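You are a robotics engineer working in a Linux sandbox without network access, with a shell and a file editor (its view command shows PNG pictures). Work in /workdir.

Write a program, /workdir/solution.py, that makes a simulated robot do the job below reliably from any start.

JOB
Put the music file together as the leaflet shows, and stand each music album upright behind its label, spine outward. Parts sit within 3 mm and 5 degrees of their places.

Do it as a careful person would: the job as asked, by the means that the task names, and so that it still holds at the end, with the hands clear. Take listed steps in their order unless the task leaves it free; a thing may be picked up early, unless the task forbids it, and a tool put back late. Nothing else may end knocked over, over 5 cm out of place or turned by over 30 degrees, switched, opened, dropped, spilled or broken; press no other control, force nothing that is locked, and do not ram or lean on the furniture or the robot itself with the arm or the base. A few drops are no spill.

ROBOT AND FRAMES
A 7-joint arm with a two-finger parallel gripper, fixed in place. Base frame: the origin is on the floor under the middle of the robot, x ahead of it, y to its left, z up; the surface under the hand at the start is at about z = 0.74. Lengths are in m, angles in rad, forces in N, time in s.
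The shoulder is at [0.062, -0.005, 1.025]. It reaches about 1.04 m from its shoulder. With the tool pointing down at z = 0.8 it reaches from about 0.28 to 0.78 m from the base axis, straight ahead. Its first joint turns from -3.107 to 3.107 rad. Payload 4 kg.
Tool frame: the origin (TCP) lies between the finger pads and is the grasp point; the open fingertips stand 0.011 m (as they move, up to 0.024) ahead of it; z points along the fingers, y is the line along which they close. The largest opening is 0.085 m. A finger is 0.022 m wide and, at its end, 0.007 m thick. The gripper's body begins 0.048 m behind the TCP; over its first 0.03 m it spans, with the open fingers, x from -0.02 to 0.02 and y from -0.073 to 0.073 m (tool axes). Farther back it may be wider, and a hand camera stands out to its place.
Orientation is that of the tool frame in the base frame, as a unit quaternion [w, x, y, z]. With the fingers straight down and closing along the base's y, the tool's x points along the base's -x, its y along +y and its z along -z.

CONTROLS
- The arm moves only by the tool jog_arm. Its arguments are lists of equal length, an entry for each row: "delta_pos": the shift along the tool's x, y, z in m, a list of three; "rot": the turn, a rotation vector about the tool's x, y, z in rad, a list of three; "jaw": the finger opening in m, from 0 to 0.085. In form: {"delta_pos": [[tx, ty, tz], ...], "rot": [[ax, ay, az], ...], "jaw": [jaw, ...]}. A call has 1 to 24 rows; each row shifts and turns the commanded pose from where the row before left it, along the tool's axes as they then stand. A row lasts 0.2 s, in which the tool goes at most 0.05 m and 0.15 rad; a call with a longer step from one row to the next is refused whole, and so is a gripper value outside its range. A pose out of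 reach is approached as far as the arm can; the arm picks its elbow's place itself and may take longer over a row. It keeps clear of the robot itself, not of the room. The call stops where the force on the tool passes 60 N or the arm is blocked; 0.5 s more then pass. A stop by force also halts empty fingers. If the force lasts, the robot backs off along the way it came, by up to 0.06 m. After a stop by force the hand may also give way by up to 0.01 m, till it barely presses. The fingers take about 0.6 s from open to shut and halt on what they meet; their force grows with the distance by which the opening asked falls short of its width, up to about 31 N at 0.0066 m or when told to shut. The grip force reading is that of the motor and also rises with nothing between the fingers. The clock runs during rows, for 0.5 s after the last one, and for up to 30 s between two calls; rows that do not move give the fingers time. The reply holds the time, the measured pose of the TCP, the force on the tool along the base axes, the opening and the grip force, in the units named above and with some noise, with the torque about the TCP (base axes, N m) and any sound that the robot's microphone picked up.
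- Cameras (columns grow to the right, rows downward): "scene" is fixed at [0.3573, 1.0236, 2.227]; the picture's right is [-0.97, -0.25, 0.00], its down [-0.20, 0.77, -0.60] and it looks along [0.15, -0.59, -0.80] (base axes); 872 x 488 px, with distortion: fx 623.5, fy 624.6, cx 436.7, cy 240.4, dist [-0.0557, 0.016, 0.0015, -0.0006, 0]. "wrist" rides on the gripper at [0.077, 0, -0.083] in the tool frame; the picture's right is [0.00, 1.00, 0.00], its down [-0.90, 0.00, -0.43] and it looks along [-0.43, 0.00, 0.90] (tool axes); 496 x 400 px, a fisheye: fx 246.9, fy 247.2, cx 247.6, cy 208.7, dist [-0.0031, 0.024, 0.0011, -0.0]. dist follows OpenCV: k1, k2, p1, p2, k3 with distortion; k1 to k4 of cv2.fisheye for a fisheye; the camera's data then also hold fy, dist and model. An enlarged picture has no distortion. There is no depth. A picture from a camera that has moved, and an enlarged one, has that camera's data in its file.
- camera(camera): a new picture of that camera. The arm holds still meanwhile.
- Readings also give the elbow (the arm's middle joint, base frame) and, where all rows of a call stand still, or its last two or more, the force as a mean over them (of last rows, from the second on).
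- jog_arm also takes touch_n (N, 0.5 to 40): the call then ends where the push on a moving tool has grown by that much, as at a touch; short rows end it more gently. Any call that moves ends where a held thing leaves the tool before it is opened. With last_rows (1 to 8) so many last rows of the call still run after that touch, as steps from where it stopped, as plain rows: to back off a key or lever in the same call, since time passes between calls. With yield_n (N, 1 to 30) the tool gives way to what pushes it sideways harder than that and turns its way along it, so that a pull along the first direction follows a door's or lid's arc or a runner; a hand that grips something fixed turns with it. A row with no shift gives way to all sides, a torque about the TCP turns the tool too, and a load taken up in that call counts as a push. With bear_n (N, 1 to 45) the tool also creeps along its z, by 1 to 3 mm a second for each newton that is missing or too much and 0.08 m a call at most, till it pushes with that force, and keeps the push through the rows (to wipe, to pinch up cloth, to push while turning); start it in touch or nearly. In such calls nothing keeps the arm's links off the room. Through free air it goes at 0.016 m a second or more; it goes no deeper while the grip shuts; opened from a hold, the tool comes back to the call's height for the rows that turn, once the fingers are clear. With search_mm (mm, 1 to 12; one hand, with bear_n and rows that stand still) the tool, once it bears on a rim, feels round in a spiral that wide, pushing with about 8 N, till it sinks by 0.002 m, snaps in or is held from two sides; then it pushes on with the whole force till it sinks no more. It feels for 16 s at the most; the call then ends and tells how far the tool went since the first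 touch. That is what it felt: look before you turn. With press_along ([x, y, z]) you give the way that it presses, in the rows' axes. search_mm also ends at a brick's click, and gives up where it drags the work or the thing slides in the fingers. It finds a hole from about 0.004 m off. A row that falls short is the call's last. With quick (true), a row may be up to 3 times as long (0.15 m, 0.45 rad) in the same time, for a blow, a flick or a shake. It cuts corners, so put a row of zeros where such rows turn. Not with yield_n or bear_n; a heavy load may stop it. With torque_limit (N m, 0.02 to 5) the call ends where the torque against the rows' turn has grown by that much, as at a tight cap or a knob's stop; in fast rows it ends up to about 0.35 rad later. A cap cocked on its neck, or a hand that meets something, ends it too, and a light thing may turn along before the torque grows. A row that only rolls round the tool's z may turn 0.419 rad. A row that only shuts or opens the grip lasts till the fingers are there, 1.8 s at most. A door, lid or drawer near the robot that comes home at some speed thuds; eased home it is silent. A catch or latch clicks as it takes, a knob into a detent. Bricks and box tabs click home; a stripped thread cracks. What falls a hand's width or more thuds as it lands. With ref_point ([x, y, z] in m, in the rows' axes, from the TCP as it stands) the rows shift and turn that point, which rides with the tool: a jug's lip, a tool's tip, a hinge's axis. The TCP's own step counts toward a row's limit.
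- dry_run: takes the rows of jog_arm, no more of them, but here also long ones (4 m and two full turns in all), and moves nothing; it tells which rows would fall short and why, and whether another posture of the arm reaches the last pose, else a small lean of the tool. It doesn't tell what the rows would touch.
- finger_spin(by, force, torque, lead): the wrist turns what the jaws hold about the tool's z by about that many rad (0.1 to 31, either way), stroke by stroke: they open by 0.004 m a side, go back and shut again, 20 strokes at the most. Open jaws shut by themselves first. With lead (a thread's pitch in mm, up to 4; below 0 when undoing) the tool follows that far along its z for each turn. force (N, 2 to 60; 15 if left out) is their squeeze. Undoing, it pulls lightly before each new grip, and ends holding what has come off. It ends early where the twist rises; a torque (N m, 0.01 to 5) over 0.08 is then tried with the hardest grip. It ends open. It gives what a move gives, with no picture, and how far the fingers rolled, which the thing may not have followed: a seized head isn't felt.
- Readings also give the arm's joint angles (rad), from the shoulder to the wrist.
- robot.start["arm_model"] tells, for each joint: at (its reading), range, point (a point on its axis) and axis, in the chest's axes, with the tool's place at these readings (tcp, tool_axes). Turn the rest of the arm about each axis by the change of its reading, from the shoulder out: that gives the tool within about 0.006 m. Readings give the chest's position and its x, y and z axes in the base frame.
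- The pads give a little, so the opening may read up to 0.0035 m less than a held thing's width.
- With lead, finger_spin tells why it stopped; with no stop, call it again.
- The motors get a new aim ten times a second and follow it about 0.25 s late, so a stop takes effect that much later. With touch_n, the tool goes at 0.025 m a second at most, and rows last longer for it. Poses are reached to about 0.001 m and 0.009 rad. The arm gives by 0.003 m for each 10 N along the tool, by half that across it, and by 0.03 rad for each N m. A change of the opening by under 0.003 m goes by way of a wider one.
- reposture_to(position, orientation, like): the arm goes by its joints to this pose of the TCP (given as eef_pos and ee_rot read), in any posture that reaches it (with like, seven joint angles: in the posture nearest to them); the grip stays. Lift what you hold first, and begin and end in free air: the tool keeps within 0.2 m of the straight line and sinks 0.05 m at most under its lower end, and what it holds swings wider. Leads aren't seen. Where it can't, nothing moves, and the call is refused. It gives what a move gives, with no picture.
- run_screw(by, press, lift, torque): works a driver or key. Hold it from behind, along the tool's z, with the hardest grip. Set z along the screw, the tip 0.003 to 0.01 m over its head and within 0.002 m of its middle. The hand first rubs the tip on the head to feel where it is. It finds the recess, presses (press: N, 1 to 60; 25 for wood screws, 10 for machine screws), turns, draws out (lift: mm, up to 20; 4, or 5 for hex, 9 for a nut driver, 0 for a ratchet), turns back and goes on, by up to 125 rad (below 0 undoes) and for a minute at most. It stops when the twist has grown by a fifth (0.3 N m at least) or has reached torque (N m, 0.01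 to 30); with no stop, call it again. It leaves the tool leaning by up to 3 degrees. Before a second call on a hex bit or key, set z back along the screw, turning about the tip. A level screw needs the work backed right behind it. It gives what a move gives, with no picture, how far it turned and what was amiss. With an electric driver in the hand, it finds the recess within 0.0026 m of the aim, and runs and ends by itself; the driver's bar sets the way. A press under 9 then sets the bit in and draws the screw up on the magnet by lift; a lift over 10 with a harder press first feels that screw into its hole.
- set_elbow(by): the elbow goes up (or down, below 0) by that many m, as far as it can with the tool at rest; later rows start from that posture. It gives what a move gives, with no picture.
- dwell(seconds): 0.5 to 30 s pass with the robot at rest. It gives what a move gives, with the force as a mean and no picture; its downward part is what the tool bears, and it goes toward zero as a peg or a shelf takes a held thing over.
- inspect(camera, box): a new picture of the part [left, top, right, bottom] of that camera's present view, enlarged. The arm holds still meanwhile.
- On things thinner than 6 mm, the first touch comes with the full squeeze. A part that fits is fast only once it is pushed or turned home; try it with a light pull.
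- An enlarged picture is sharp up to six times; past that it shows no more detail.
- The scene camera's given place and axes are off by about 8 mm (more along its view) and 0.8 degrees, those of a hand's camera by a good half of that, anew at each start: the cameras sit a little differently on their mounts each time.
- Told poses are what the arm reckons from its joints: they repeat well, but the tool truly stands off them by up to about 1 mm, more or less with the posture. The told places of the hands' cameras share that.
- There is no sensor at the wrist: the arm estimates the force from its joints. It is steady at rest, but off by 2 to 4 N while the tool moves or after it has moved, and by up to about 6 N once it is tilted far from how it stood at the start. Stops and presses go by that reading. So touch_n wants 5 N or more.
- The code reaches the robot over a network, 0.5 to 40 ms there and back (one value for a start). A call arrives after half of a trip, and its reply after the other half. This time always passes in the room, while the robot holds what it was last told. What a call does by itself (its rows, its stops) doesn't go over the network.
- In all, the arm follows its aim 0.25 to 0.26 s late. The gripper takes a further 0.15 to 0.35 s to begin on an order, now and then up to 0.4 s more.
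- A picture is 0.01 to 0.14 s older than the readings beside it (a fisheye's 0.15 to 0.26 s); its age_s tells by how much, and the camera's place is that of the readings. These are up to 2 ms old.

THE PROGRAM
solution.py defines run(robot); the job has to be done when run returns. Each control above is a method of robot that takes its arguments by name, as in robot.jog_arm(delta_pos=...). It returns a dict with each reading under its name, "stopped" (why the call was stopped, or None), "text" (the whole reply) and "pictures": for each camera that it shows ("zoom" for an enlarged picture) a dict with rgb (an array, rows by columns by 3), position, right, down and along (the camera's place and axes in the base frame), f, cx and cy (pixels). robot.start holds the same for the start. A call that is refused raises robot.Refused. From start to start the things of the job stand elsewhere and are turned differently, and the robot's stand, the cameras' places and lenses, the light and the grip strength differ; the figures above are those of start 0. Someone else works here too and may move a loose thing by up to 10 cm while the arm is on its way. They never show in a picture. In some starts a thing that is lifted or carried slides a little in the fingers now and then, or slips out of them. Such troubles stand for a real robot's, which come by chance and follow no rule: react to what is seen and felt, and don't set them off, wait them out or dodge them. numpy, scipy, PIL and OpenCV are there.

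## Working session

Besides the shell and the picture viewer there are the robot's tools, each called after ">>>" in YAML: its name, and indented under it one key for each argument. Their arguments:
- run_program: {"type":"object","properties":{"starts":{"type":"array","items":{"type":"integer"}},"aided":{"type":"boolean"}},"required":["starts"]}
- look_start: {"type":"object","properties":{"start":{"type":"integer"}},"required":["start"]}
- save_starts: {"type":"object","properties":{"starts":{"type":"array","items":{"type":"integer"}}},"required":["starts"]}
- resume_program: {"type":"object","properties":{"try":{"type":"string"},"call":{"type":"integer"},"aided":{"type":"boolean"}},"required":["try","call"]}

Start 0 reads:
t: 0.0
eef_pos: [0.4373, -0.087, 1.061]
ee_rot: [0.001, 0.0, 1.0, 0.0]
contact_force: [0.0, 0.0, 0.0]
moment: [0.0, 0.0, 0.0]
gripper_width: 0.0853
grip_force: 0.0
joint angles: [0.387, 0.22, 0.778, 1.616, -0.157, 1.368, -2.733]
elbow: [0.1519, 0.0299, 1.4341]
chest position: [0.0001, -0.0, 1.0249]
chest axes: [[1.0, 0.0, 0.0], [0.0, 1.0, 0.0], [0.0, 0.0, 1.0]]
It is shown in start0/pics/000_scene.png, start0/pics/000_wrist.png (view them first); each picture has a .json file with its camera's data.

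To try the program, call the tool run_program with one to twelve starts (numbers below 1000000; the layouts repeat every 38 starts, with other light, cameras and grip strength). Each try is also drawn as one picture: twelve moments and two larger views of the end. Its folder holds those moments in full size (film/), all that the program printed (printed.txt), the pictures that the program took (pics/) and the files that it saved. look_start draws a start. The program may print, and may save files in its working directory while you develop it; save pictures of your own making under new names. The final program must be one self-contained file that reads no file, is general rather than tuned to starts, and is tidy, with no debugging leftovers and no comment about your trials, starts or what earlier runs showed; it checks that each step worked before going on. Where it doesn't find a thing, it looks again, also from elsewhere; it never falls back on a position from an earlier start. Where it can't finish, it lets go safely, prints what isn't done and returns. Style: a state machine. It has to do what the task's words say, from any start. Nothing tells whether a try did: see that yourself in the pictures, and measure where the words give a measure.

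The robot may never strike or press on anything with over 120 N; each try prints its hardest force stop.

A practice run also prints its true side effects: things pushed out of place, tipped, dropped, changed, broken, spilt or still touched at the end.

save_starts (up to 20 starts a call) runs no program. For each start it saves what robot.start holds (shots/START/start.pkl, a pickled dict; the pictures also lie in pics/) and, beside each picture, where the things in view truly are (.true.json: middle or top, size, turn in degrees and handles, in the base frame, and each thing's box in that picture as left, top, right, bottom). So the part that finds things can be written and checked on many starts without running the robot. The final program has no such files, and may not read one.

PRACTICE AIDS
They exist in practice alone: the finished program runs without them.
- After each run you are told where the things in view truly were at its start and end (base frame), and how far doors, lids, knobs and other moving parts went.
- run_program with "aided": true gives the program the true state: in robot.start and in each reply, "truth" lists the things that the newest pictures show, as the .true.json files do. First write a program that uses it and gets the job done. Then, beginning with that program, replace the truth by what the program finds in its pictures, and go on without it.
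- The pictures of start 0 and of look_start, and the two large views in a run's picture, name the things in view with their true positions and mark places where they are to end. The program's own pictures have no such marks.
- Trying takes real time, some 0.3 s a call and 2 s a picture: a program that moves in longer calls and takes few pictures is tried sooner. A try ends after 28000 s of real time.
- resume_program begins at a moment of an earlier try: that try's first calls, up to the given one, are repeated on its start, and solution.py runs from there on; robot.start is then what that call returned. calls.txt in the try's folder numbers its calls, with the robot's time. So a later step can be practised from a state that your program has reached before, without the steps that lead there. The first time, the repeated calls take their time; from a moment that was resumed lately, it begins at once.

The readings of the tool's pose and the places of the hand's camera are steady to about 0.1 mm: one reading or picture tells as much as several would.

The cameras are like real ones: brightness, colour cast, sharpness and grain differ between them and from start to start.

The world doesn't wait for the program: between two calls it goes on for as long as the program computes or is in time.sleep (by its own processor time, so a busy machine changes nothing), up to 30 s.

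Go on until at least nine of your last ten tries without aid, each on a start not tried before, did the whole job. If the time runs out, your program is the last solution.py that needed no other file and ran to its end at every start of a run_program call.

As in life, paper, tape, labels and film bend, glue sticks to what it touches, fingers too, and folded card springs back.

```bash
cd /workdir; ls -laR . | head -50; cat start0/pics/*.json; nproc; free -g; python3 -c "import cv2, numpy, scipy; print(cv2.__version__, numpy.__version__, scipy.__version__)"
```

```text
.:
total 16
drwxr-xr-x  4 agent agent 4096 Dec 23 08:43 .
drwxr-xr-x 22 root  root  4096 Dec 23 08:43 ..
drwxr-xr-x  2 agent agent 4096 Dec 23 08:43 pics
drwxr-xr-x  3 agent agent 4096 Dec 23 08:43 start0

./pics:
total 8
drwxr-xr-x 2 agent agent 4096 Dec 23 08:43 .
drwxr-xr-x 4 agent agent 4096 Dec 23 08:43 ..

./start0:
total 12
drwxr-xr-x 3 agent agent 4096 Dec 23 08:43 .
drwxr-xr-x 4 agent agent 4096 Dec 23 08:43 ..
drwxr-xr-x 2 agent agent 4096 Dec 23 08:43 pics

./start0/pics:
total 888
drwxr-xr-x 2 agent agent   4096 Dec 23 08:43 .
drwxr-xr-x 3 agent agent   4096 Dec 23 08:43 ..
-rw-r--r-- 1 agent agent    276 Jan  1  1970 000_scene.json
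-rw-r--r-- 1 agent agent 607101 Jan  1  1970 000_scene.png
-rw-r--r-- 1 agent agent    266 Jan  1  1970 000_wrist.json
-rw-r--r-- 1 agent agent 281731 Jan  1  1970 000_wrist.png
{"position": [0.3573, 1.0236, 2.227], "right": [-0.9681, -0.2505, 0.0], "down": [-0.1995, 0.7711, -0.6046], "along": [0.1514, -0.5853, -0.7965], "f": 623.5, "cx": 436.7, "cy": 240.4, "fy": 624.6, "dist": [-0.0557, 0.016, 0.0015, -0.0006, 0], "model": "radial", "age_s": 0.093}{"position": [0.36, -0.0864, 1.1439], "right": [0.001, 1.0, -0.0028], "down": [0.9021, 0.0003, 0.4314], "along": [0.4314, -0.003, -0.9021], "f": 246.9, "cx": 247.6, "cy": 208.7, "fy": 247.2, "dist": [-0.0031, 0.024, 0.0011, -0.0], "model": "fisheye", "age_s": 0.208}2
               total        used        free      shared  buff/cache   available
Mem:               3           0           3           0           0           3
Swap:              0           0           0
4.12.0 2.3.5 1.16.1
```

View /workdir/start0/pics/000_scene.png

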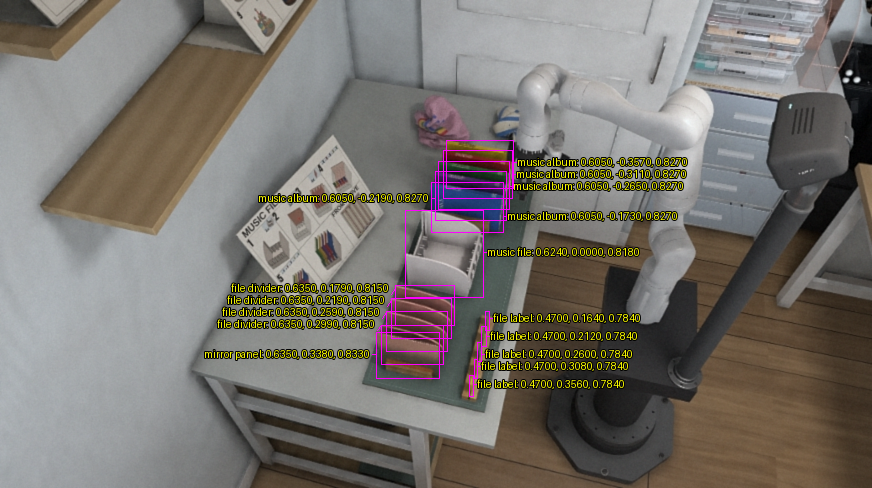

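View /workdir/start0/pics/000_wrist.png

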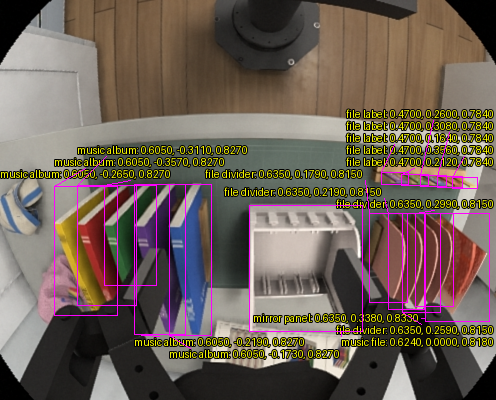

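>>> save_starts:
  starts: [0,1,2,3,4,5,6,7,8,9,10,11,12,13,14,15,16,17,18,19]

```text
shots/0: start.pkl, pics/000_scene.true.json, pics/000_wrist.true.json
shots/1: start.pkl, pics/000_scene.true.json, pics/000_wrist.true.json
shots/2: start.pkl, pics/000_scene.true.json, pics/000_wrist.true.json
shots/3: start.pkl, pics/000_scene.true.json, pics/000_wrist.true.json
shots/4: start.pkl, pics/000_scene.true.json, pics/000_wrist.true.json
shots/5: start.pkl, pics/000_scene.true.json, pics/000_wrist.true.json
shots/6: start.pkl, pics/000_scene.true.json, pics/000_wrist.true.json
shots/7: start.pkl, pics/000_scene.true.json, pics/000_wrist.true.json
shots/8: start.pkl, pics/000_scene.true.json, pics/000_wrist.true.json
shots/9: start.pkl, pics/000_scene.true.json, pics/000_wrist.true.json
shots/10: start.pkl, pics/000_scene.true.json, pics/000_wrist.true.json
shots/11: start.pkl, pics/000_scene.true.json, pics/000_wrist.true.json
shots/12: start.pkl, pics/000_scene.true.json, pics/000_wrist.true.json
shots/13: start.pkl, pics/000_scene.true.json, pics/000_wrist.true.json
shots/14: start.pkl, pics/000_scene.true.json, pics/000_wrist.true.json
shots/15: start.pkl, pics/000_scene.true.json, pics/000_wrist.true.json
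shots/16: start.pkl, pics/000_scene.true.json, pics/000_wrist.true.json
shots/17: start.pkl, pics/000_scene.true.json, pics/000_wrist.true.json
shots/18: start.pkl, pics/000_scene.true.json, pics/000_wrist.true.json
shots/19: start.pkl, pics/000_scene.true.json, pics/000_wrist.true.json
```

>>> look_start:
  start: 1

```text
t: 0.0
eef_pos: [0.3276, -0.3222, 1.0864]
ee_rot: [0.0, 0.001, 1.0, 0.0]
contact_force: [0.0, 0.0, 0.0]
moment: [0.0, 0.0, 0.0]
gripper_width: 0.0852
grip_force: 0.2
joint angles: [-0.887, 0.257, -0.009, 1.428, 0.002, 1.457, -2.264]
elbow: [0.123, -0.0859, 1.432]
chest position: [0.0001, -0.0001, 1.0249]
chest axes: [[1.0, -0.0004, 0.0], [0.0004, 1.0, 0.0], [0.0, 0.0, 1.0]]
pictures: runs/002_start1/pics/000_scene.png, runs/002_start1/pics/000_wrist.png
```

```bash
cd /workdir; ls -R shots/0 runs; cat shots/0/pics/000_scene.true.json; echo; python3 -c "
import pickle
d=pickle.load(open('shots/0/start.pkl','rb'))
for k,v in d.items():
    if k!='pictures': print(k,v)
for k,v in d['pictures'].items():
    print(k,{a:(b if a!='rgb' else b.shape) for a,b in v.items()})
"
```

```text
runs:
002_start1

runs/002_start1:
pics

runs/002_start1/pics:
000_scene.json
000_scene.png
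000_wrist.json
000_wrist.png

shots/0:
pics
start.pkl

shots/0/pics:
000_scene.json
000_scene.png
000_scene.true.json
000_wrist.json
000_wrist.png
000_wrist.true.json
{"time_s": 0.0, "things": [{"name": "mirror panel", "centre": [0.635, 0.338, 0.833], "size": [0.155, 0.004, 0.16], "yaw": 0.0, "tilt": 1, "foot_top_z": [0.753, 0.913], "box": [376, 332, 439, 378]}, {"name": "file divider", "centre": [0.635, 0.299, 0.815], "size": [0.004, 0.157, 0.125], "yaw": -90.0, "tilt": 1, "foot_top_z": [0.753, 0.878], "box": [381, 325, 443, 364]}, {"name": "file divider", "centre": [0.635, 0.259, 0.815], "size": [0.004, 0.157, 0.125], "yaw": -90.0, "tilt": 1, "foot_top_z": [0.753, 0.878], "box": [386, 311, 447, 351]}, {"name": "file divider", "centre": [0.635, 0.219, 0.815], "size": [0.004, 0.157, 0.125], "yaw": -90.0, "tilt": 1, "foot_top_z": [0.753, 0.878], "box": [391, 298, 451, 338]}, {"name": "file divider", "centre": [0.635, 0.179, 0.815], "size": [0.004, 0.157, 0.125], "yaw": -90.0, "tilt": 1, "foot_top_z": [0.753, 0.878], "box": [395, 285, 454, 325]}, {"name": "file label", "centre": [0.47, 0.212, 0.784], "size": [0.024, 0.003, 0.062], "yaw": -90.0, "tilt": 0, "foot_top_z": [0.753, 0.815], "box": [481, 326, 486, 346]}, {"name": "music album", "centre": [0.605, -0.265, 0.827], "size": [0.014, 0.148, 0.21], "yaw": -90.0, "tilt": 90, "foot_top_z": [0.753, 0.901], "box": [438, 161, 509, 209]}, {"name": "file label", "centre": [0.47, 0.356, 0.784], "size": [0.024, 0.003, 0.062], "yaw": -90.0, "tilt": 0, "foot_top_z": [0.753, 0.815], "box": [469, 375, 473, 396]}, {"name": "music album", "centre": [0.605, -0.357, 0.827], "size": [0.014, 0.148, 0.21], "yaw": -90.0, "tilt": 90, "foot_top_z": [0.753, 0.901], "box": [446, 140, 513, 188]}, {"name": "file label", "centre": [0.47, 0.164, 0.784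], "size": [0.024, 0.003, 0.062], "yaw": -90.0, "tilt": 0, "foot_top_z": [0.753, 0.815], "box": [485, 311, 489, 330]}, {"name": "music album", "centre": [0.605, -0.219, 0.827], "size": [0.014, 0.148, 0.21], "yaw": -90.0, "tilt": 90, "foot_top_z": [0.753, 0.901], "box": [435, 171, 506, 220]}, {"name": "file label", "centre": [0.47, 0.308, 0.784], "size": [0.024, 0.003, 0.062], "yaw": -90.0, "tilt": 0, "foot_top_z": [0.753, 0.815], "box": [474, 359, 477, 378]}, {"name": "music album", "centre": [0.605, -0.311, 0.827], "size": [0.014, 0.148, 0.21], "yaw": -90.0, "tilt": 90, "foot_top_z": [0.753, 0.901], "box": [443, 150, 512, 198]}, {"name": "file label", "centre": [0.47, 0.26, 0.784], "size": [0.024, 0.003, 0.062], "yaw": -90.0, "tilt": 0, "foot_top_z": [0.753, 0.815], "box": [477, 342, 481, 361]}, {"name": "music album", "centre": [0.605, -0.173, 0.827], "size": [0.014, 0.148, 0.21], "yaw": -90.0, "tilt": 90, "foot_top_z": [0.753, 0.901], "box": [431, 182, 503, 232]}, {"name": "music file", "centre": [0.624, 0.0, 0.818], "size": [0.166, 0.18, 0.142], "yaw": -90.0, "tilt": 0, "foot_top_z": [0.747, 0.888], "box": [405, 210, 483, 297]}]}
stopped None
text t: 0.0
eef_pos: [0.4373, -0.087, 1.061]
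ee_rot: [0.001, 0.0, 1.0, 0.0]
contact_force: [0.0, 0.0, 0.0]
moment: [0.0, 0.0, 0.0]
gripper_width: 0.0853
grip_force: 0.0
joint angles: [0.387, 0.22, 0.778, 1.616, -0.157, 1.368, -2.733]
elbow: [0.1519, 0.0299, 1.4341]
chest position: [0.0001, -0.0, 1.0249]
chest axes: [[1.0, 0.0, 0.0], [0.0, 1.0, 0.0], [0.0, 0.0, 1.0]]
t 0.0
eef_pos [0.4373, -0.087, 1.061]
ee_rot [0.001, 0.0, 1.0, 0.0]
contact_force [0.0, 0.0, 0.0]
moment [0.0, 0.0, 0.0]
gripper_width 0.0853
grip_force 0.0
joint angles [0.387, 0.22, 0.778, 1.616, -0.157, 1.368, -2.733]
elbow [0.1519, 0.0299, 1.4341]
chest position [0.0001, -0.0, 1.0249]
chest axes [[1.0, 0.0, 0.0], [0.0, 1.0, 0.0], [0.0, 0.0, 1.0]]
arm_model {'at': [0.38799, 0.22078, 0.77859, 1.61635, -0.15743, 1.36799, -2.73231], 'range': [[-3.05433, 3.05433], [-2.19911, 2.19911], [-3.05433, 3.05433], [0.03491, 2.53073], [-3.05433, 3.05433], [-2.04204, 2.04204], [-3.05433, 3.05433]], 'point': [[0.06, 0.0, -0.1284], [0.062, -0.005, 0.0], [0.1071, 0.0066, 0.2053], [0.152, 0.0298, 0.4096], [0.3417, -0.0457, 0.3669], [0.4369, -0.0869, 0.3457], [0.4372, -0.0869, 0.1782]], 'axis': [[0.0, 0.0, 1.0], [-0.3784, 0.9256, 0.0], [-0.2027, -0.0829, -0.9757], [0.3649, 0.9183, -0.1538], [-0.8986, 0.3906, 0.2001], [0.3986, 0.9171, -0.0001], [-0.0012, 0.0006, 1.0]], 'slides': [False, False, False, False, False, False, False], 'tcp': [0.4373, -0.087, 0.0362], 'tool_axes': [[-1.0, 0.0008, -0.0012], [0.0008, 1.0, -0.0006], [0.0012, -0.0006, -1.0]]}
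scene {'position': array([0.3573, 1.0236, 2.227 ]), 'right': array([-0.9681, -0.2505,  0.    ]), 'down': array([-0.1995,  0.7711, -0.6046]), 'along': array([ 0.1514, -0.5853, -0.7965]), 'f': 623.5, 'cx': 436.7, 'cy': 240.4, 'fy': 624.6, 'dist': array([-0.0557,  0.016 ,  0.0015, -0.0006,  0.    ]), 'model': 'radial', 'age_s': 0.093, 'rgb': (488, 872, 3)}
wrist {'position': array([ 0.36  , -0.0864,  1.1439]), 'right': array([ 0.001 ,  1.    , -0.0028]), 'down': array([9.021e-01, 3.000e-04, 4.314e-01]), 'along': array([ 0.4314, -0.003 , -0.9021]), 'f': 246.9, 'cx': 247.6, 'cy': 208.7, 'fy': 247.2, 'dist': array([-0.0031,  0.024 ,  0.0011, -0.    ]), 'model': 'fisheye', 'age_s': 0.208, 'rgb': (400, 496, 3)}
```

View /workdir/runs/002_start1/pics/000_scene.png

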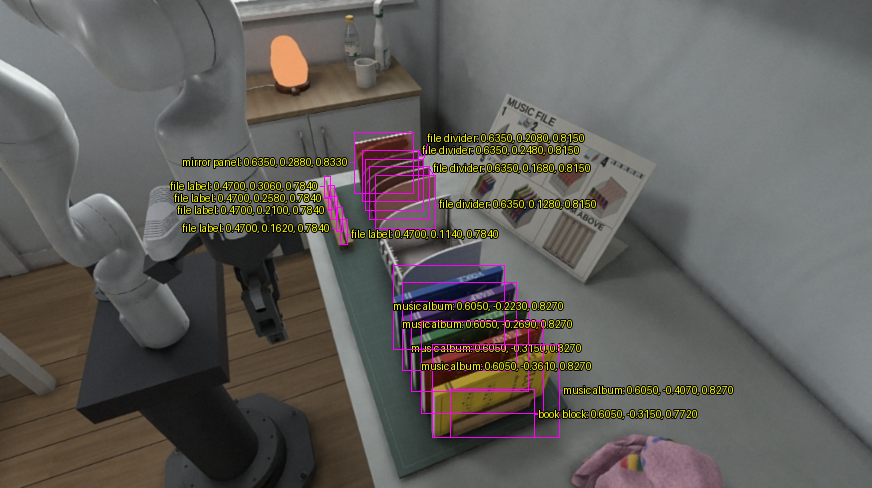

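View /workdir/runs/002_start1/pics/000_wrist.png

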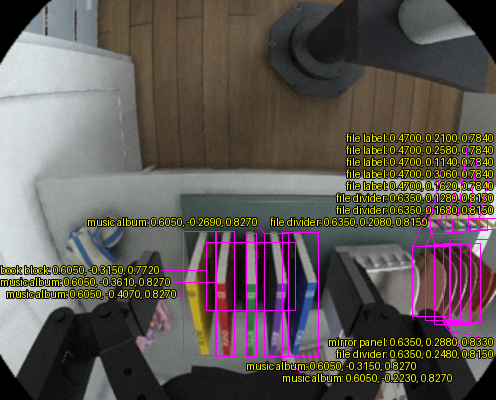

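>>> save_starts:
  starts: [20,21,22,23,24,25,26,27,28,29,30,31,32,33,34,35,36,37]

```text
shots/20: start.pkl, pics/000_scene.true.json, pics/000_wrist.true.json
shots/21: start.pkl, pics/000_scene.true.json, pics/000_wrist.true.json
shots/22: start.pkl, pics/000_scene.true.json, pics/000_wrist.true.json
shots/23: start.pkl, pics/000_scene.true.json, pics/000_wrist.true.json
shots/24: start.pkl, pics/000_scene.true.json, pics/000_wrist.true.json
shots/25: start.pkl, pics/000_scene.true.json, pics/000_wrist.true.json
shots/26: start.pkl, pics/000_scene.true.json, pics/000_wrist.true.json
shots/27: start.pkl, pics/000_scene.true.json, pics/000_wrist.true.json
shots/28: start.pkl, pics/000_scene.true.json, pics/000_wrist.true.json
shots/29: start.pkl, pics/000_scene.true.json, pics/000_wrist.true.json
shots/30: start.pkl, pics/000_scene.true.json, pics/000_wrist.true.json
shots/31: start.pkl, pics/000_scene.true.json, pics/000_wrist.true.json
shots/32: start.pkl, pics/000_scene.true.json, pics/000_wrist.true.json
shots/33: start.pkl, pics/000_scene.true.json, pics/000_wrist.true.json
shots/34: start.pkl, pics/000_scene.true.json, pics/000_wrist.true.json
shots/35: start.pkl, pics/000_scene.true.json, pics/000_wrist.true.json
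shots/36: start.pkl, pics/000_scene.true.json, pics/000_wrist.true.json
shots/37: start.pkl, pics/000_scene.true.json, pics/000_wrist.true.json
```

```bash
cd /workdir; cat > /tmp/ls.py <<'E'
import json,pickle,numpy as np
for s in range(38):
    d=pickle.load(open(f'shots/{s}/start.pkl','rb'))
    T={}
    for c in ('scene','wrist'):
        for t in json.load(open(f'shots/{s}/pics/000_{c}.true.json'))['things']:
            T[(t['name'],tuple(t['centre']))]=t
    print(s,'eef',d['eef_pos'],'cam',d['pictures']['scene']['position'],d['pictures']['scene']['f'],d['pictures']['scene']['rgb'].shape,d['pictures']['wrist']['rgb'].shape,d['pictures']['wrist']['f'])
    names=sorted(set(k[0] for k in T))
    for n in names:
        L=sorted([t for k,t in T.items() if k[0]==n],key=lambda t:t['centre'][1])
        print('    ',n,len(L),L[0]['centre'],L[-1]['centre'] if len(L)>1 else '',L[0]['size'],L[0]['yaw'])
E
python3 /tmp/ls.py | head -150
```

```text
0 eef [0.4373, -0.087, 1.061] cam [0.3573 1.0236 2.227 ] 623.5 (488, 872, 3) (400, 496, 3) 246.9
     file divider 4 [0.635, 0.179, 0.815] [0.635, 0.299, 0.815] [0.004, 0.157, 0.125] -90.0
     file label 5 [0.47, 0.164, 0.784] [0.47, 0.356, 0.784] [0.024, 0.003, 0.062] -90.0
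     mirror panel 1 [0.635, 0.338, 0.833]  [0.155, 0.004, 0.16] 0.0
     music album 5 [0.605, -0.357, 0.827] [0.605, -0.173, 0.827] [0.014, 0.148, 0.21] -90.0
     music file 1 [0.624, 0.0, 0.818]  [0.166, 0.18, 0.142] -90.0
1 eef [0.3276, -0.3222, 1.0864] cam [ 0.3813 -0.6995  1.4996] 434.9 (488, 872, 3) (400, 496, 3) 246.9
     book block 1 [0.605, -0.315, 0.772]  [0.214, 0.15, 0.051] -90.0
     file divider 4 [0.635, 0.128, 0.815] [0.635, 0.248, 0.815] [0.004, 0.157, 0.125] -90.0
     file label 5 [0.47, 0.114, 0.784] [0.47, 0.306, 0.784] [0.024, 0.003, 0.062] -90.0
     mirror panel 1 [0.635, 0.288, 0.833]  [0.155, 0.004, 0.16] 0.0
     music album 5 [0.605, -0.407, 0.827] [0.605, -0.223, 0.827] [0.014, 0.148, 0.21] -90.0
2 eef [0.4312, 0.1622, 1.0875] cam [ 0.1073 -0.5424  1.4794] 545.4 (488, 872, 3) (400, 496, 3) 246.9
     file divider 4 [0.585, 0.228, 0.815] [0.585, 0.348, 0.815] [0.004, 0.157, 0.125] -90.0
     file label 5 [0.42, 0.214, 0.784] [0.42, 0.406, 0.784] [0.024, 0.003, 0.062] -90.0
     mirror panel 1 [0.585, 0.388, 0.833]  [0.155, 0.004, 0.16] 0.0
     music album 5 [0.555, -0.307, 0.827] [0.555, -0.123, 0.827] [0.014, 0.148, 0.21] -90.0
     music file 1 [0.574, 0.05, 0.818]  [0.166, 0.18, 0.142] -90.0
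3 eef [0.4477, -0.1029, 1.0453] cam [-0.0202  0.3857  1.5731] 571.4 (488, 872, 3) (400, 496, 3) 246.9
     book block 1 [0.555, -0.165, 0.772]  [0.214, 0.15, 0.051] -90.0
     file divider 4 [0.585, 0.278, 0.815] [0.585, 0.398, 0.815] [0.004, 0.157, 0.125] -90.0
     file label 5 [0.42, 0.264, 0.784] [0.42, 0.456, 0.784] [0.024, 0.003, 0.062] -90.0
     mirror panel 1 [0.585, 0.438, 0.833]  [0.155, 0.004, 0.16] 0.0
     music album 5 [0.555, -0.257, 0.827] [0.555, -0.073, 0.827] [0.014, 0.148, 0.21] -90.0
4 eef [0.4592, -0.0317, 1.0198] cam [ 0.6037 -0.7026  1.5211] 426.6 (488, 872, 3) (400, 496, 3) 246.9
     file divider 4 [0.685, 0.129, 0.815] [0.685, 0.249, 0.815] [0.004, 0.157, 0.125] -90.0
     file label 5 [0.52, 0.114, 0.784] [0.52, 0.306, 0.784] [0.024, 0.003, 0.062] -90.0
     mirror panel 1 [0.685, 0.288, 0.833]  [0.155, 0.004, 0.16] 0.0
     music album 5 [0.655, -0.407, 0.827] [0.655, -0.223, 0.827] [0.014, 0.148, 0.21] -90.0
     music file 1 [0.674, -0.05, 0.818]  [0.166, 0.18, 0.142] -90.0
5 eef [0.352, -0.2689, 1.1217] cam [ 0.362  -0.0367  1.8217] 460.8 (488, 872, 3) (400, 496, 3) 246.9
     book block 1 [0.555, -0.365, 0.772]  [0.214, 0.15, 0.051] -90.0
     file divider 4 [0.585, 0.079, 0.815] [0.585, 0.199, 0.815] [0.004, 0.157, 0.125] -90.0
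     file label 5 [0.42, 0.064, 0.784] [0.42, 0.256, 0.784] [0.024, 0.003, 0.062] -90.0
     mirror panel 1 [0.585, 0.238, 0.833]  [0.155, 0.004, 0.16] 0.0
     music album 5 [0.555, -0.457, 0.827] [0.555, -0.273, 0.827] [0.014, 0.148, 0.21] -90.0
6 eef [0.4544, -0.0716, 1.0621] cam [0.3795 0.5886 1.6349] 454.5 (488, 872, 3) (400, 496, 3) 246.9
     file divider 4 [0.635, 0.228, 0.815] [0.635, 0.348, 0.815] [0.004, 0.157, 0.125] -90.0
     file label 5 [0.47, 0.214, 0.784] [0.47, 0.406, 0.784] [0.024, 0.003, 0.062] -90.0
     mirror panel 1 [0.635, 0.388, 0.833]  [0.155, 0.004, 0.16] 0.0
     music album 5 [0.605, -0.307, 0.827] [0.605, -0.123, 0.827] [0.014, 0.148, 0.21] -90.0
     music file 1 [0.624, 0.05, 0.818]  [0.166, 0.18, 0.142] -90.0
7 eef [0.4578, -0.2985, 1.0536] cam [0.2308 0.468  1.5957] 489.6 (488, 872, 3) (400, 496, 3) 246.9
     book block 1 [0.655, -0.215, 0.772]  [0.214, 0.15, 0.051] -90.0
     file divider 4 [0.685, 0.228, 0.815] [0.685, 0.348, 0.815] [0.004, 0.157, 0.125] -90.0
     file label 5 [0.52, 0.214, 0.784] [0.52, 0.406, 0.784] [0.024, 0.003, 0.062] -90.0
     mirror panel 1 [0.685, 0.388, 0.833]  [0.155, 0.004, 0.16] 0.0
     music album 5 [0.655, -0.307, 0.827] [0.655, -0.123, 0.827] [0.014, 0.148, 0.21] -90.0
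8 eef [0.482, -0.1268, 1.0616] cam [0.1251 0.4819 1.5395] 525.1 (488, 872, 3) (400, 496, 3) 246.9
     file divider 4 [0.585, 0.178, 0.815] [0.585, 0.298, 0.815] [0.004, 0.157, 0.125] -90.0
     file label 5 [0.42, 0.164, 0.784] [0.42, 0.356, 0.784] [0.024, 0.003, 0.062] -90.0
     mirror panel 1 [0.585, 0.338, 0.833]  [0.155, 0.004, 0.16] 0.0
     music album 5 [0.555, -0.357, 0.827] [0.555, -0.173, 0.827] [0.014, 0.148, 0.21] -90.0
     music file 1 [0.574, 0.0, 0.818]  [0.166, 0.18, 0.142] -90.0
9 eef [0.4601, -0.0072, 1.1123] cam [ 0.0731 -0.5886  1.502 ] 576.8 (488, 872, 3) (400, 496, 3) 246.9
     file divider 4 [0.535, 0.129, 0.815] [0.535, 0.249, 0.815] [0.004, 0.157, 0.125] -90.0
     file label 5 [0.37, 0.114, 0.784] [0.37, 0.306, 0.784] [0.024, 0.003, 0.062] -90.0
     mirror panel 1 [0.535, 0.288, 0.833]  [0.155, 0.004, 0.16] 0.0
     music album 5 [0.505, -0.407, 0.827] [0.505, -0.223, 0.827] [0.014, 0.148, 0.21] -90.0
     music file 1 [0.524, -0.05, 0.818]  [0.166, 0.18, 0.142] -90.0
10 eef [0.4159, -0.1965, 1.0712] cam [-0.1196  1.0039  2.0766] 623.5 (488, 872, 3) (400, 496, 3) 246.9
     book block 1 [0.605, -0.265, 0.772]  [0.214, 0.15, 0.051] -90.0
     file divider 4 [0.635, 0.178, 0.815] [0.635, 0.298, 0.815] [0.004, 0.157, 0.125] -90.0
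     file label 5 [0.47, 0.164, 0.784] [0.47, 0.356, 0.784] [0.024, 0.003, 0.062] -90.0
     mirror panel 1 [0.635, 0.338, 0.833]  [0.155, 0.004, 0.16] 0.0
     music album 5 [0.605, -0.357, 0.827] [0.605, -0.173, 0.827] [0.014, 0.148, 0.21] -90.0
11 eef [0.4049, -0.2175, 1.0928] cam [0.3576 0.6068 1.65  ] 441.9 (488, 872, 3) (400, 496, 3) 246.9
     book block 1 [0.555, -0.165, 0.772]  [0.214, 0.15, 0.051] -90.0
     file divider 4 [0.585, 0.278, 0.815] [0.585, 0.398, 0.815] [0.004, 0.157, 0.125] -90.0
     file label 5 [0.42, 0.264, 0.784] [0.42, 0.456, 0.784] [0.024, 0.003, 0.062] -90.0
     mirror panel 1 [0.585, 0.438, 0.833]  [0.155, 0.004, 0.16] 0.0
     music album 5 [0.555, -0.257, 0.827] [0.555, -0.073, 0.827] [0.014, 0.148, 0.21] -90.0
12 eef [0.3281, 0.2825, 1.0492] cam [ 0.4922 -0.6404  1.5351] 424.5 (488, 872, 3) (400, 496, 3) 246.9
     file divider 4 [0.685, 0.178, 0.815] [0.685, 0.298, 0.815] [0.004, 0.157, 0.125] -90.0
     file label 5 [0.52, 0.164, 0.784] [0.52, 0.356, 0.784] [0.024, 0.003, 0.062] -90.0
     label strip 1 [0.52, 0.26, 0.757]  [0.036, 0.24, 0.02] 0.0
     mirror panel 1 [0.685, 0.338, 0.833]  [0.155, 0.004, 0.16] 0.0
     music album 5 [0.655, -0.357, 0.827] [0.655, -0.173, 0.827] [0.014, 0.148, 0.21] -90.0
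13 eef [0.4316, 0.2381, 1.0853] cam [ 0.1446 -0.5065  1.4995] 505.0 (488, 872, 3) (400, 496, 3) 246.9
     file divider 4 [0.585, 0.228, 0.815] [0.585, 0.348, 0.815] [0.004, 0.157, 0.125] -90.0
     file label 5 [0.42, 0.214, 0.784] [0.42, 0.406, 0.784] [0.024, 0.003, 0.062] -90.0
     label strip 1 [0.42, 0.31, 0.757]  [0.036, 0.24, 0.02] 0.0
     mirror panel 1 [0.585, 0.388, 0.833]  [0.155, 0.004, 0.16] 0.0
     music album 5 [0.555, -0.307, 0.827] [0.555, -0.123, 0.827] [0.014, 0.148, 0.21] -90.0
14 eef [0.4422, -0.1257, 1.1244] cam [ 0.1012 -0.6385  1.4762] 623.5 (488, 872, 3) (400, 496, 3) 246.9
     file divider 4 [0.685, 0.078, 0.815] [0.685, 0.198, 0.815] [0.004, 0.157, 0.125] -90.0
     file label 5 [0.52, 0.064, 0.784] [0.52, 0.256, 0.784] [0.024, 0.003, 0.062] -90.0
     mirror panel 1 [0.685, 0.238, 0.833]  [0.155, 0.004, 0.16] 0.0
     music album 5 [0.655, -0.457, 0.827] [0.655, -0.273, 0.827] [0.014, 0.148, 0.21] -90.0
     music file 1 [0.674, -0.1, 0.818]  [0.166, 0.18, 0.142] -90.0
15 eef [0.4544, -0.0695, 1.0517] cam [0.2132 1.0844 2.2087] 623.5 (488, 872, 3) (400, 496, 3) 246.9
     file divider 4 [0.585, 0.229, 0.815] [0.585, 0.349, 0.815] [0.004, 0.157, 0.125] -90.0
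     file label 5 [0.42, 0.214, 0.784] [0.42, 0.406, 0.784] [0.024, 0.003, 0.062] -90.0
     mirror panel 1 [0.585, 0.388, 0.833]  [0.155, 0.004, 0.16] 0.0
     music album 5 [0.555, -0.307, 0.827] [0.555, -0.123, 0.827] [0.014, 0.148, 0.21] -90.0
     music file 1 [0.574, 0.05, 0.818]  [0.166, 0.18, 0.142] -90.0
16 eef [0.4375, 0.2591, 1.0905] cam [ 0.2924 -0.5367  1.6064] 459.0 (488, 872, 3) (400, 496, 3) 246.9
     file divider 4 [0.585, 0.228, 0.815] [0.585, 0.348, 0.815] [0.004, 0.157, 0.125] -90.0
     file label 5 [0.42, 0.214, 0.784] [0.42, 0.406, 0.784] [0.024, 0.003, 0.062] -90.0
     label strip 1 [0.42, 0.31, 0.757]  [0.036, 0.24, 0.02] 0.0
     mirror panel 1 [0.585, 0.388, 0.833]  [0.155, 0.004, 0.16] 0.0
     music album 5 [0.555, -0.307, 0.827] [0.555, -0.123, 0.827] [0.014, 0.148, 0.21] -90.0
17 eef [0.4482, 0.1043, 1.125] cam [ 0.3227 -0.6007  1.6109] 461.8 (488, 872, 3) (400, 496, 3) 246.9
     file divider 4 [0.535, 0.128, 0.815] [0.535, 0.248, 0.815] [0.004, 0.157, 0.125] -90.0
     file label 5 [0.37, 0.114, 0.784] [0.37, 0.306, 0.784] [0.024, 0.003, 0.062] -90.0
     mirror panel 1 [0.535, 0.288, 0.833]  [0.155, 0.004, 0.16] 0.0
     music album 5 [0.505, -0.407, 0.827] [0.505, -0.223, 0.827] [0.014, 0.148, 0.21] -90.0
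     music file 1 [0.524, -0.05, 0.818]  [0.166, 0.18, 0.142] -90.0
18 eef [0.4947, -0.224, 1.0355] cam [0.2257 0.3079 1.6419] 517.0 (488, 872, 3) (400, 496, 3) 246.9
     book block 1 [0.655, -0.315, 0.772]  [0.214, 0.15, 0.051] -90.0
     file divider 4 [0.685, 0.128, 0.815] [0.685, 0.248, 0.815] [0.004, 0.157, 0.125] -90.0
     file label 5 [0.52, 0.114, 0.784] [0.52, 0.306, 0.784] [0.024, 0.003, 0.062] -90.0
     mirror panel 1 [0.685, 0.288, 0.833]  [0.155, 0.004, 0.16] 0.0
     music album 5 [0.655, -0.407, 0.827] [0.655, -0.223, 0.827] [0.014, 0.148, 0.21] -90.0
19 eef [0.3391, 0.3152, 1.0588] cam [-0.011  -0.3674  1.5428] 565.8 (488, 872, 3) (400, 496, 3) 246.9
     file divider 4 [0.535, 0.228, 0.815] [0.535, 0.348, 0.815] [0.004, 0.157, 0.125] -90.0
     file label 5 [0.37, 0.214, 0.784] [0.37, 0.406, 0.784] [0.024, 0.003, 0.062] -90.0
     label strip 1 [0.37, 0.31, 0.757]  [0.036, 0.24, 0.02] 0.0
     mirror panel 1 [0.535, 0.388, 0.833]  [0.155, 0.004, 0.16] 0.0
     music album 5 [0.505, -0.307, 0.827] [0.505, -0.123, 0.827] [0.014, 0.148, 0.21] -90.0
20 eef [0.5176, 0.1652, 1.0934] cam [ 0.4209 -0.7258  1.4966] 446.4 (488, 872, 3) (400, 496, 3) 246.9
     file divider 4 [0.685, 0.128, 0.815] [0.685, 0.248, 0.815] [0.004, 0.157, 0.125] -90.0
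     file label 5 [0.52, 0.114, 0.784] [0.52, 0.306, 0.784] [0.024, 0.003, 0.062] -90.0
     label strip 1 [0.52, 0.21, 0.757]  [0.036, 0.24, 0.02] 0.0
     mirror panel 1 [0.685, 0.288, 0.833]  [0.155, 0.004, 0.16] 0.0
     music album 5 [0.655, -0.407, 0.827] [0.655, -0.223, 0.827] [0.014, 0.148, 0.21] -90.0
21 eef [0.4236, 0.1811, 1.0226] cam [ 0.3292 -0.5627  1.5216] 425.7 (488, 872, 3) (400, 496, 3) 246.9
     file divider 4 [0.585, 0.228, 0.815] [0.585, 0.348, 0.815] [0.004, 0.157, 0.125] -90.0
     file label 5 [0.42, 0.214, 0.784] [0.42, 0.406, 0.784] [0.024, 0.003, 0.062] -90.0
     label strip 1 [0.42, 0.31, 0.757]  [0.036, 0.24, 0.02] 0.0
     mirror panel 1 [0.585, 0.388, 0.833]  [0.155, 0.004, 0.16] 0.0
     music album 5 [0.555, -0.307, 0.827] [0.555, -0.123, 0.827] [0.014, 0.148, 0.21] -90.0
22 eef [0.4479, 0.1037, 1.0604] cam [0.2639 0.6784 1.934 ] 623.5 (488, 872, 3) (400, 496, 3) 246.9
     file divider 4 [0.685, 0.228, 0.815] [0.685, 0.348, 0.815] [0.004, 0.157, 0.125] -90.0
     file label 5 [0.52, 0.214, 0.784] [0.52, 0.406, 0.784] [0.024, 0.003, 0.062] -90.0
     mirror panel 1 [0.685, 0.388, 0.833]  [0.155, 0.004, 0.16] 0.0
     music album 5 [0.655, -0.307, 0.827] [0.655, -0.123, 0.827] [0.014, 0.148, 0.21] -90.0
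     music file 1 [0.674, 0.05, 0.818]  [0.166, 0.18, 0.142] -90.0
23 eef [0.372, -0.2781, 1.0914] cam [0.0223 0.6682 1.7891] 623.5 (488, 872, 3) (400, 496, 3) 246.9
     book block 1 [0.605, -0.315, 0.772]  [0.214, 0.15, 0.051] -90.0
     file divider 4 [0.635, 0.128, 0.815] [0.635, 0.248, 0.815] [0.004, 0.157, 0.125] -90.0
     file label 5 [0.47, 0.114, 0.784] [0.47, 0.306, 0.784] [0.024, 0.003, 0.062] -90.0
     mirror panel 1 [0.635, 0.288, 0.833]  [0.155, 0.004, 0.16] 0.0
     music album 5 [0.605, -0.407, 0.827] [0.605, -0.223, 0.827] [0.014, 0.148, 0.21] -90.0
24 eef [0.3462, 0.3532, 1.0546] cam [ 0.3044 -0.5281  1.4974] 438.5 (488, 872, 3) (400, 496, 3) 246.9
     file divider 4 [0.585, 0.278, 0.815] [0.585, 0.398, 0.815] [0.004, 0.157, 0.125] -90.0
     file label 5 [0.42, 0.264, 0.784] [0.42, 0.456, 0.784] [0.024, 0.003, 0.062] -90.0
     label strip 1 [0.42, 0.36, 0.757]  [0.036, 0.24, 0.02] 0.0
     mirror panel 1 [0.585, 0.438, 0.833]  [0.155, 0.004, 0.16] 0.0
     music album 5 [0.555, -0.257, 0.827] [0.555, -0.073, 0.827] [0.014, 0.148, 0.21] -90.0Exception ignored on flushing sys.stdout:
BrokenPipeError: [Errno 32] Broken pipe
```

```bash
cd /workdir; python3 /tmp/ls.py | tail -78 | cut -c1-130 | grep -v -E "mirror|label 5"; python3 - <<'E'
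import cv2,numpy as np
ims=[cv2.imread(f'/workdir/shots/{s}/pics/000_scene.png') for s in (2,3,5,9)]
cv2.imwrite('/workdir/pics/m0.png',np.vstack([np.hstack(ims[:2]),np.hstack(ims[2:])]))
E
```

```text
     music album 5 [0.555, -0.257, 0.827] [0.555, -0.073, 0.827] [0.014, 0.148, 0.21] -90.0
25 eef [0.3503, 0.3228, 1.0853] cam [ 0.2448 -0.6218  1.4012] 467.5 (488, 872, 3) (400, 496, 3) 246.9
     file divider 4 [0.585, 0.228, 0.815] [0.585, 0.348, 0.815] [0.004, 0.157, 0.125] -90.0
     label strip 1 [0.42, 0.31, 0.757]  [0.036, 0.24, 0.02] 0.0
     music album 5 [0.555, -0.307, 0.827] [0.555, -0.123, 0.827] [0.014, 0.148, 0.21] -90.0
26 eef [0.3894, -0.2443, 1.125] cam [0.1339 1.1962 1.9976] 623.5 (488, 872, 3) (400, 496, 3) 246.9
     book block 1 [0.605, -0.215, 0.772]  [0.214, 0.15, 0.051] -90.0
     file divider 4 [0.635, 0.228, 0.815] [0.635, 0.348, 0.815] [0.004, 0.157, 0.125] -90.0
     music album 5 [0.605, -0.307, 0.827] [0.605, -0.123, 0.827] [0.014, 0.148, 0.21] -90.0
27 eef [0.4402, 0.3188, 1.054] cam [ 0.2688 -0.3993  1.6109] 447.5 (488, 872, 3) (400, 496, 3) 246.9
     file divider 4 [0.585, 0.278, 0.815] [0.585, 0.398, 0.815] [0.004, 0.157, 0.125] -90.0
     label strip 1 [0.42, 0.36, 0.757]  [0.036, 0.24, 0.02] 0.0
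     music album 5 [0.555, -0.257, 0.827] [0.555, -0.073, 0.827] [0.014, 0.148, 0.21] -90.0
28 eef [0.4434, -0.3142, 1.0509] cam [0.1547 0.464  1.5588] 519.3 (488, 872, 3) (400, 496, 3) 246.9
     book block 1 [0.655, -0.265, 0.772]  [0.214, 0.15, 0.051] -90.0
     file divider 4 [0.685, 0.178, 0.815] [0.685, 0.298, 0.815] [0.004, 0.157, 0.125] -90.0
     music album 5 [0.655, -0.357, 0.827] [0.655, -0.173, 0.827] [0.014, 0.148, 0.21] -90.0
29 eef [0.4223, -0.1792, 1.0831] cam [-0.0321  1.0087  2.0706] 623.5 (488, 872, 3) (400, 496, 3) 246.9
     book block 1 [0.655, -0.265, 0.772]  [0.214, 0.15, 0.051] -90.0
     file divider 4 [0.685, 0.179, 0.815] [0.685, 0.299, 0.815] [0.004, 0.157, 0.125] -90.0
     music album 5 [0.655, -0.357, 0.827] [0.655, -0.173, 0.827] [0.014, 0.148, 0.21] -90.0
30 eef [0.4339, -0.1532, 1.066] cam [-0.0536  0.7443  1.807 ] 623.5 (488, 872, 3) (400, 496, 3) 246.9
     book block 1 [0.555, -0.165, 0.772]  [0.214, 0.15, 0.051] -90.0
     file divider 4 [0.585, 0.278, 0.815] [0.585, 0.398, 0.815] [0.004, 0.157, 0.125] -90.0
     music album 5 [0.555, -0.257, 0.827] [0.555, -0.073, 0.827] [0.014, 0.148, 0.21] -90.0
31 eef [0.446, 0.3104, 1.0438] cam [ 0.4005 -0.5614  1.4819] 437.3 (488, 872, 3) (400, 496, 3) 246.9
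     file divider 4 [0.635, 0.278, 0.815] [0.635, 0.398, 0.815] [0.004, 0.157, 0.125] -90.0
     label strip 1 [0.47, 0.36, 0.757]  [0.036, 0.24, 0.02] 0.0
     music album 5 [0.605, -0.257, 0.827] [0.605, -0.073, 0.827] [0.014, 0.148, 0.21] -90.0
32 eef [0.4599, -0.0163, 1.0787] cam [0.2049 0.1843 1.769 ] 480.1 (488, 872, 3) (400, 496, 3) 246.9
     file divider 4 [0.585, 0.228, 0.815] [0.585, 0.348, 0.815] [0.004, 0.157, 0.125] -90.0
     music album 5 [0.555, -0.307, 0.827] [0.555, -0.123, 0.827] [0.014, 0.148, 0.21] -90.0
     music file 1 [0.574, 0.05, 0.818]  [0.166, 0.18, 0.142] -90.0
33 eef [0.2543, -0.2775, 1.1129] cam [0.2708 0.3917 1.6025] 461.3 (488, 872, 3) (400, 496, 3) 246.9
     file divider 4 [0.635, 0.079, 0.815] [0.635, 0.199, 0.815] [0.004, 0.157, 0.125] -90.0
     music album 5 [0.605, -0.457, 0.827] [0.605, -0.273, 0.827] [0.014, 0.148, 0.21] -90.0
34 eef [0.3617, -0.2846, 1.0159] cam [ 0.476  -0.5634  1.5985] 412.5 (488, 872, 3) (400, 496, 3) 246.9
     book block 1 [0.655, -0.265, 0.772]  [0.214, 0.15, 0.051] -90.0
     file divider 4 [0.685, 0.179, 0.815] [0.685, 0.299, 0.815] [0.004, 0.157, 0.125] -90.0
     music album 5 [0.655, -0.357, 0.827] [0.655, -0.173, 0.827] [0.014, 0.148, 0.21] -90.0
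35 eef [0.4594, 0.0115, 1.1086] cam [ 0.2316 -0.5954  1.533 ] 471.5 (488, 872, 3) (400, 496, 3) 246.9
     file divider 4 [0.635, 0.128, 0.815] [0.635, 0.248, 0.815] [0.004, 0.157, 0.125] -90.0
     music album 5 [0.605, -0.407, 0.827] [0.605, -0.223, 0.827] [0.014, 0.148, 0.21] -90.0
     music file 1 [0.624, -0.05, 0.818]  [0.166, 0.18, 0.142] -90.0
36 eef [0.4523, 0.0826, 1.0277] cam [ 0.3111 -0.5954  1.455 ] 454.5 (488, 872, 3) (400, 496, 3) 246.9
     file divider 4 [0.635, 0.228, 0.815] [0.635, 0.348, 0.815] [0.004, 0.157, 0.125] -90.0
     music album 5 [0.605, -0.307, 0.827] [0.605, -0.123, 0.827] [0.014, 0.148, 0.21] -90.0
     music file 1 [0.624, 0.05, 0.818]  [0.166, 0.18, 0.142] -90.0
37 eef [0.3823, 0.2556, 1.1062] cam [ 0.1387 -0.4619  1.4571] 528.5 (488, 872, 3) (400, 496, 3) 246.9
     file divider 4 [0.685, 0.228, 0.815] [0.685, 0.348, 0.815] [0.004, 0.157, 0.125] -90.0
     label strip 1 [0.52, 0.31, 0.757]  [0.036, 0.24, 0.02] 0.0
     music album 5 [0.655, -0.307, 0.827] [0.655, -0.123, 0.827] [0.014, 0.148, 0.21] -90.0
```

View /workdir/pics/m0.png

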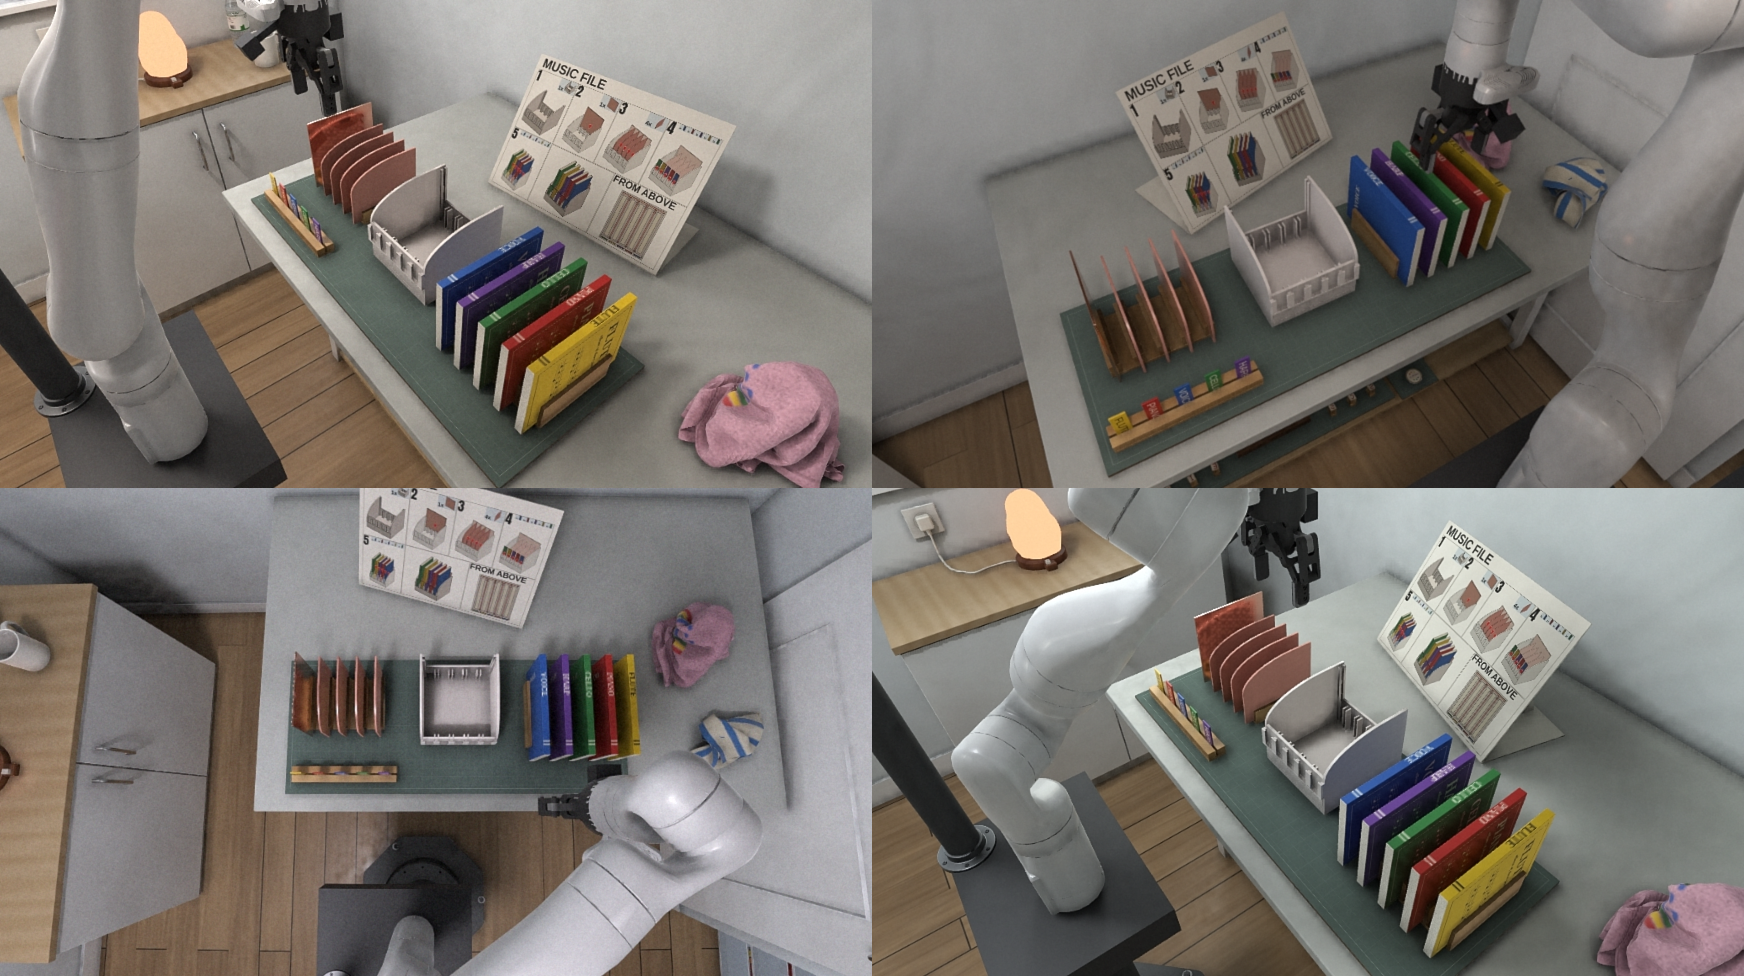

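```bash
mkdir -p /workdir/dev; cd /workdir; cat > dev/base.py <<'E'
import numpy as np, cv2, pickle
from scipy.spatial.transform import Rotation as Rot
DOWN=np.array([[-1.,0,0],[0,1,0],[0,0,-1]])
def q2R(q): return Rot.from_quat([q[1],q[2],q[3],q[0]]).as_matrix()
def R2q(R):
    x,y,z,w=Rot.from_matrix(R).as_quat(); return [float(w),float(x),float(y),float(z)]
def rx(a): return Rot.from_rotvec([np.radians(a),0,0]).as_matrix()
def ry(a): return Rot.from_rotvec([0,np.radians(a),0]).as_matrix()
def rz(a): return Rot.from_rotvec([0,0,np.radians(a)]).as_matrix()
class Arm:
    def __init__(s,robot):
        s.r=robot; s.jaw=0.085; s.take(robot.start); s.n=0
    def take(s,o):
        s.o=o
        if 'eef_pos' in o:
            s.p=np.array(o['eef_pos']); s.R=q2R(o['ee_rot'])
        return o
    def rows(s,p,R,step=0.045,rstep=0.14):
        d=np.array(p)-s.p; rv=Rot.from_matrix(s.R.T@R).as_rotvec()
        n=int(max(1,np.ceil(np.linalg.norm(d)/step),np.ceil(np.linalg.norm(rv)/rstep)))
        D=[];W=[];Rc=s.R.copy()
        for i in range(n):
            D.append((Rc.T@d/n).tolist());W.append((rv/n).tolist());Rc=Rc@Rot.from_rotvec(rv/n).as_matrix()
        return D,W
    def go(s,p,R=None,jaw=None,step=0.045,**kw):
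        if R is None: R=s.R
        if jaw is not None: s.jaw=jaw
        D,W=s.rows(p,R,step)
        for i in range(0,len(D),24):
            o=s.take(s.r.jog_arm(delta_pos=D[i:i+24],rot=W[i:i+24],jaw=[s.jaw]*len(D[i:i+24]),**kw))
            if o['stopped']: print('STOP',o['stopped']); break
        print('go',np.round(p,4),'err mm',np.round((s.p-p)*1e3,1),'deg',np.round(np.degrees(Rot.from_matrix(s.R@R.T).as_rotvec()),2),'F',o['contact_force'],'w',o['gripper_width'],'j',o['joint angles'])
        return o
    def save(s,name,o,key):
        pc=o['pictures'][key]
        pickle.dump(dict(pic=pc,p=s.p,R=s.R,truth=o.get('truth')),open(name+'.pkl','wb'))
        cv2.imwrite(name+'.png',np.ascontiguousarray(pc['rgb'][...,::-1]))
        return pc
    def cam(s,name,c='wrist'):
        return s.save(name,s.r.camera(camera=c),c)
    def zoom(s,name,box,c='wrist'):
        return s.save(name,s.r.inspect(camera=c,box=[int(v) for v in box]),'zoom')
E
cat dev/base.py - > solution.py <<'E'
def run(robot):
    a=Arm(robot)
    o=a.go([0.62,0,1.15],ry(-50)@DOWN)
    print(o['text']); print(o.keys(), o['pictures'].keys())
    a.cam('leaf')
    z=a.zoom('leafz',[100,40,400,280])
    print({k:(v if k!='rgb' else v.shape) for k,v in z.items()})
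    a.go([0.66,0,1.0],ry(-40)@DOWN)
    a.cam('leaf2')
    a.zoom('leaf2z',[100,20,400,260])
    a.go([0.55,0,1.05],DOWN)
    a.cam('file')
    a.zoom('filez',[160,130,340,300])
E
```

```text
(no output)
```

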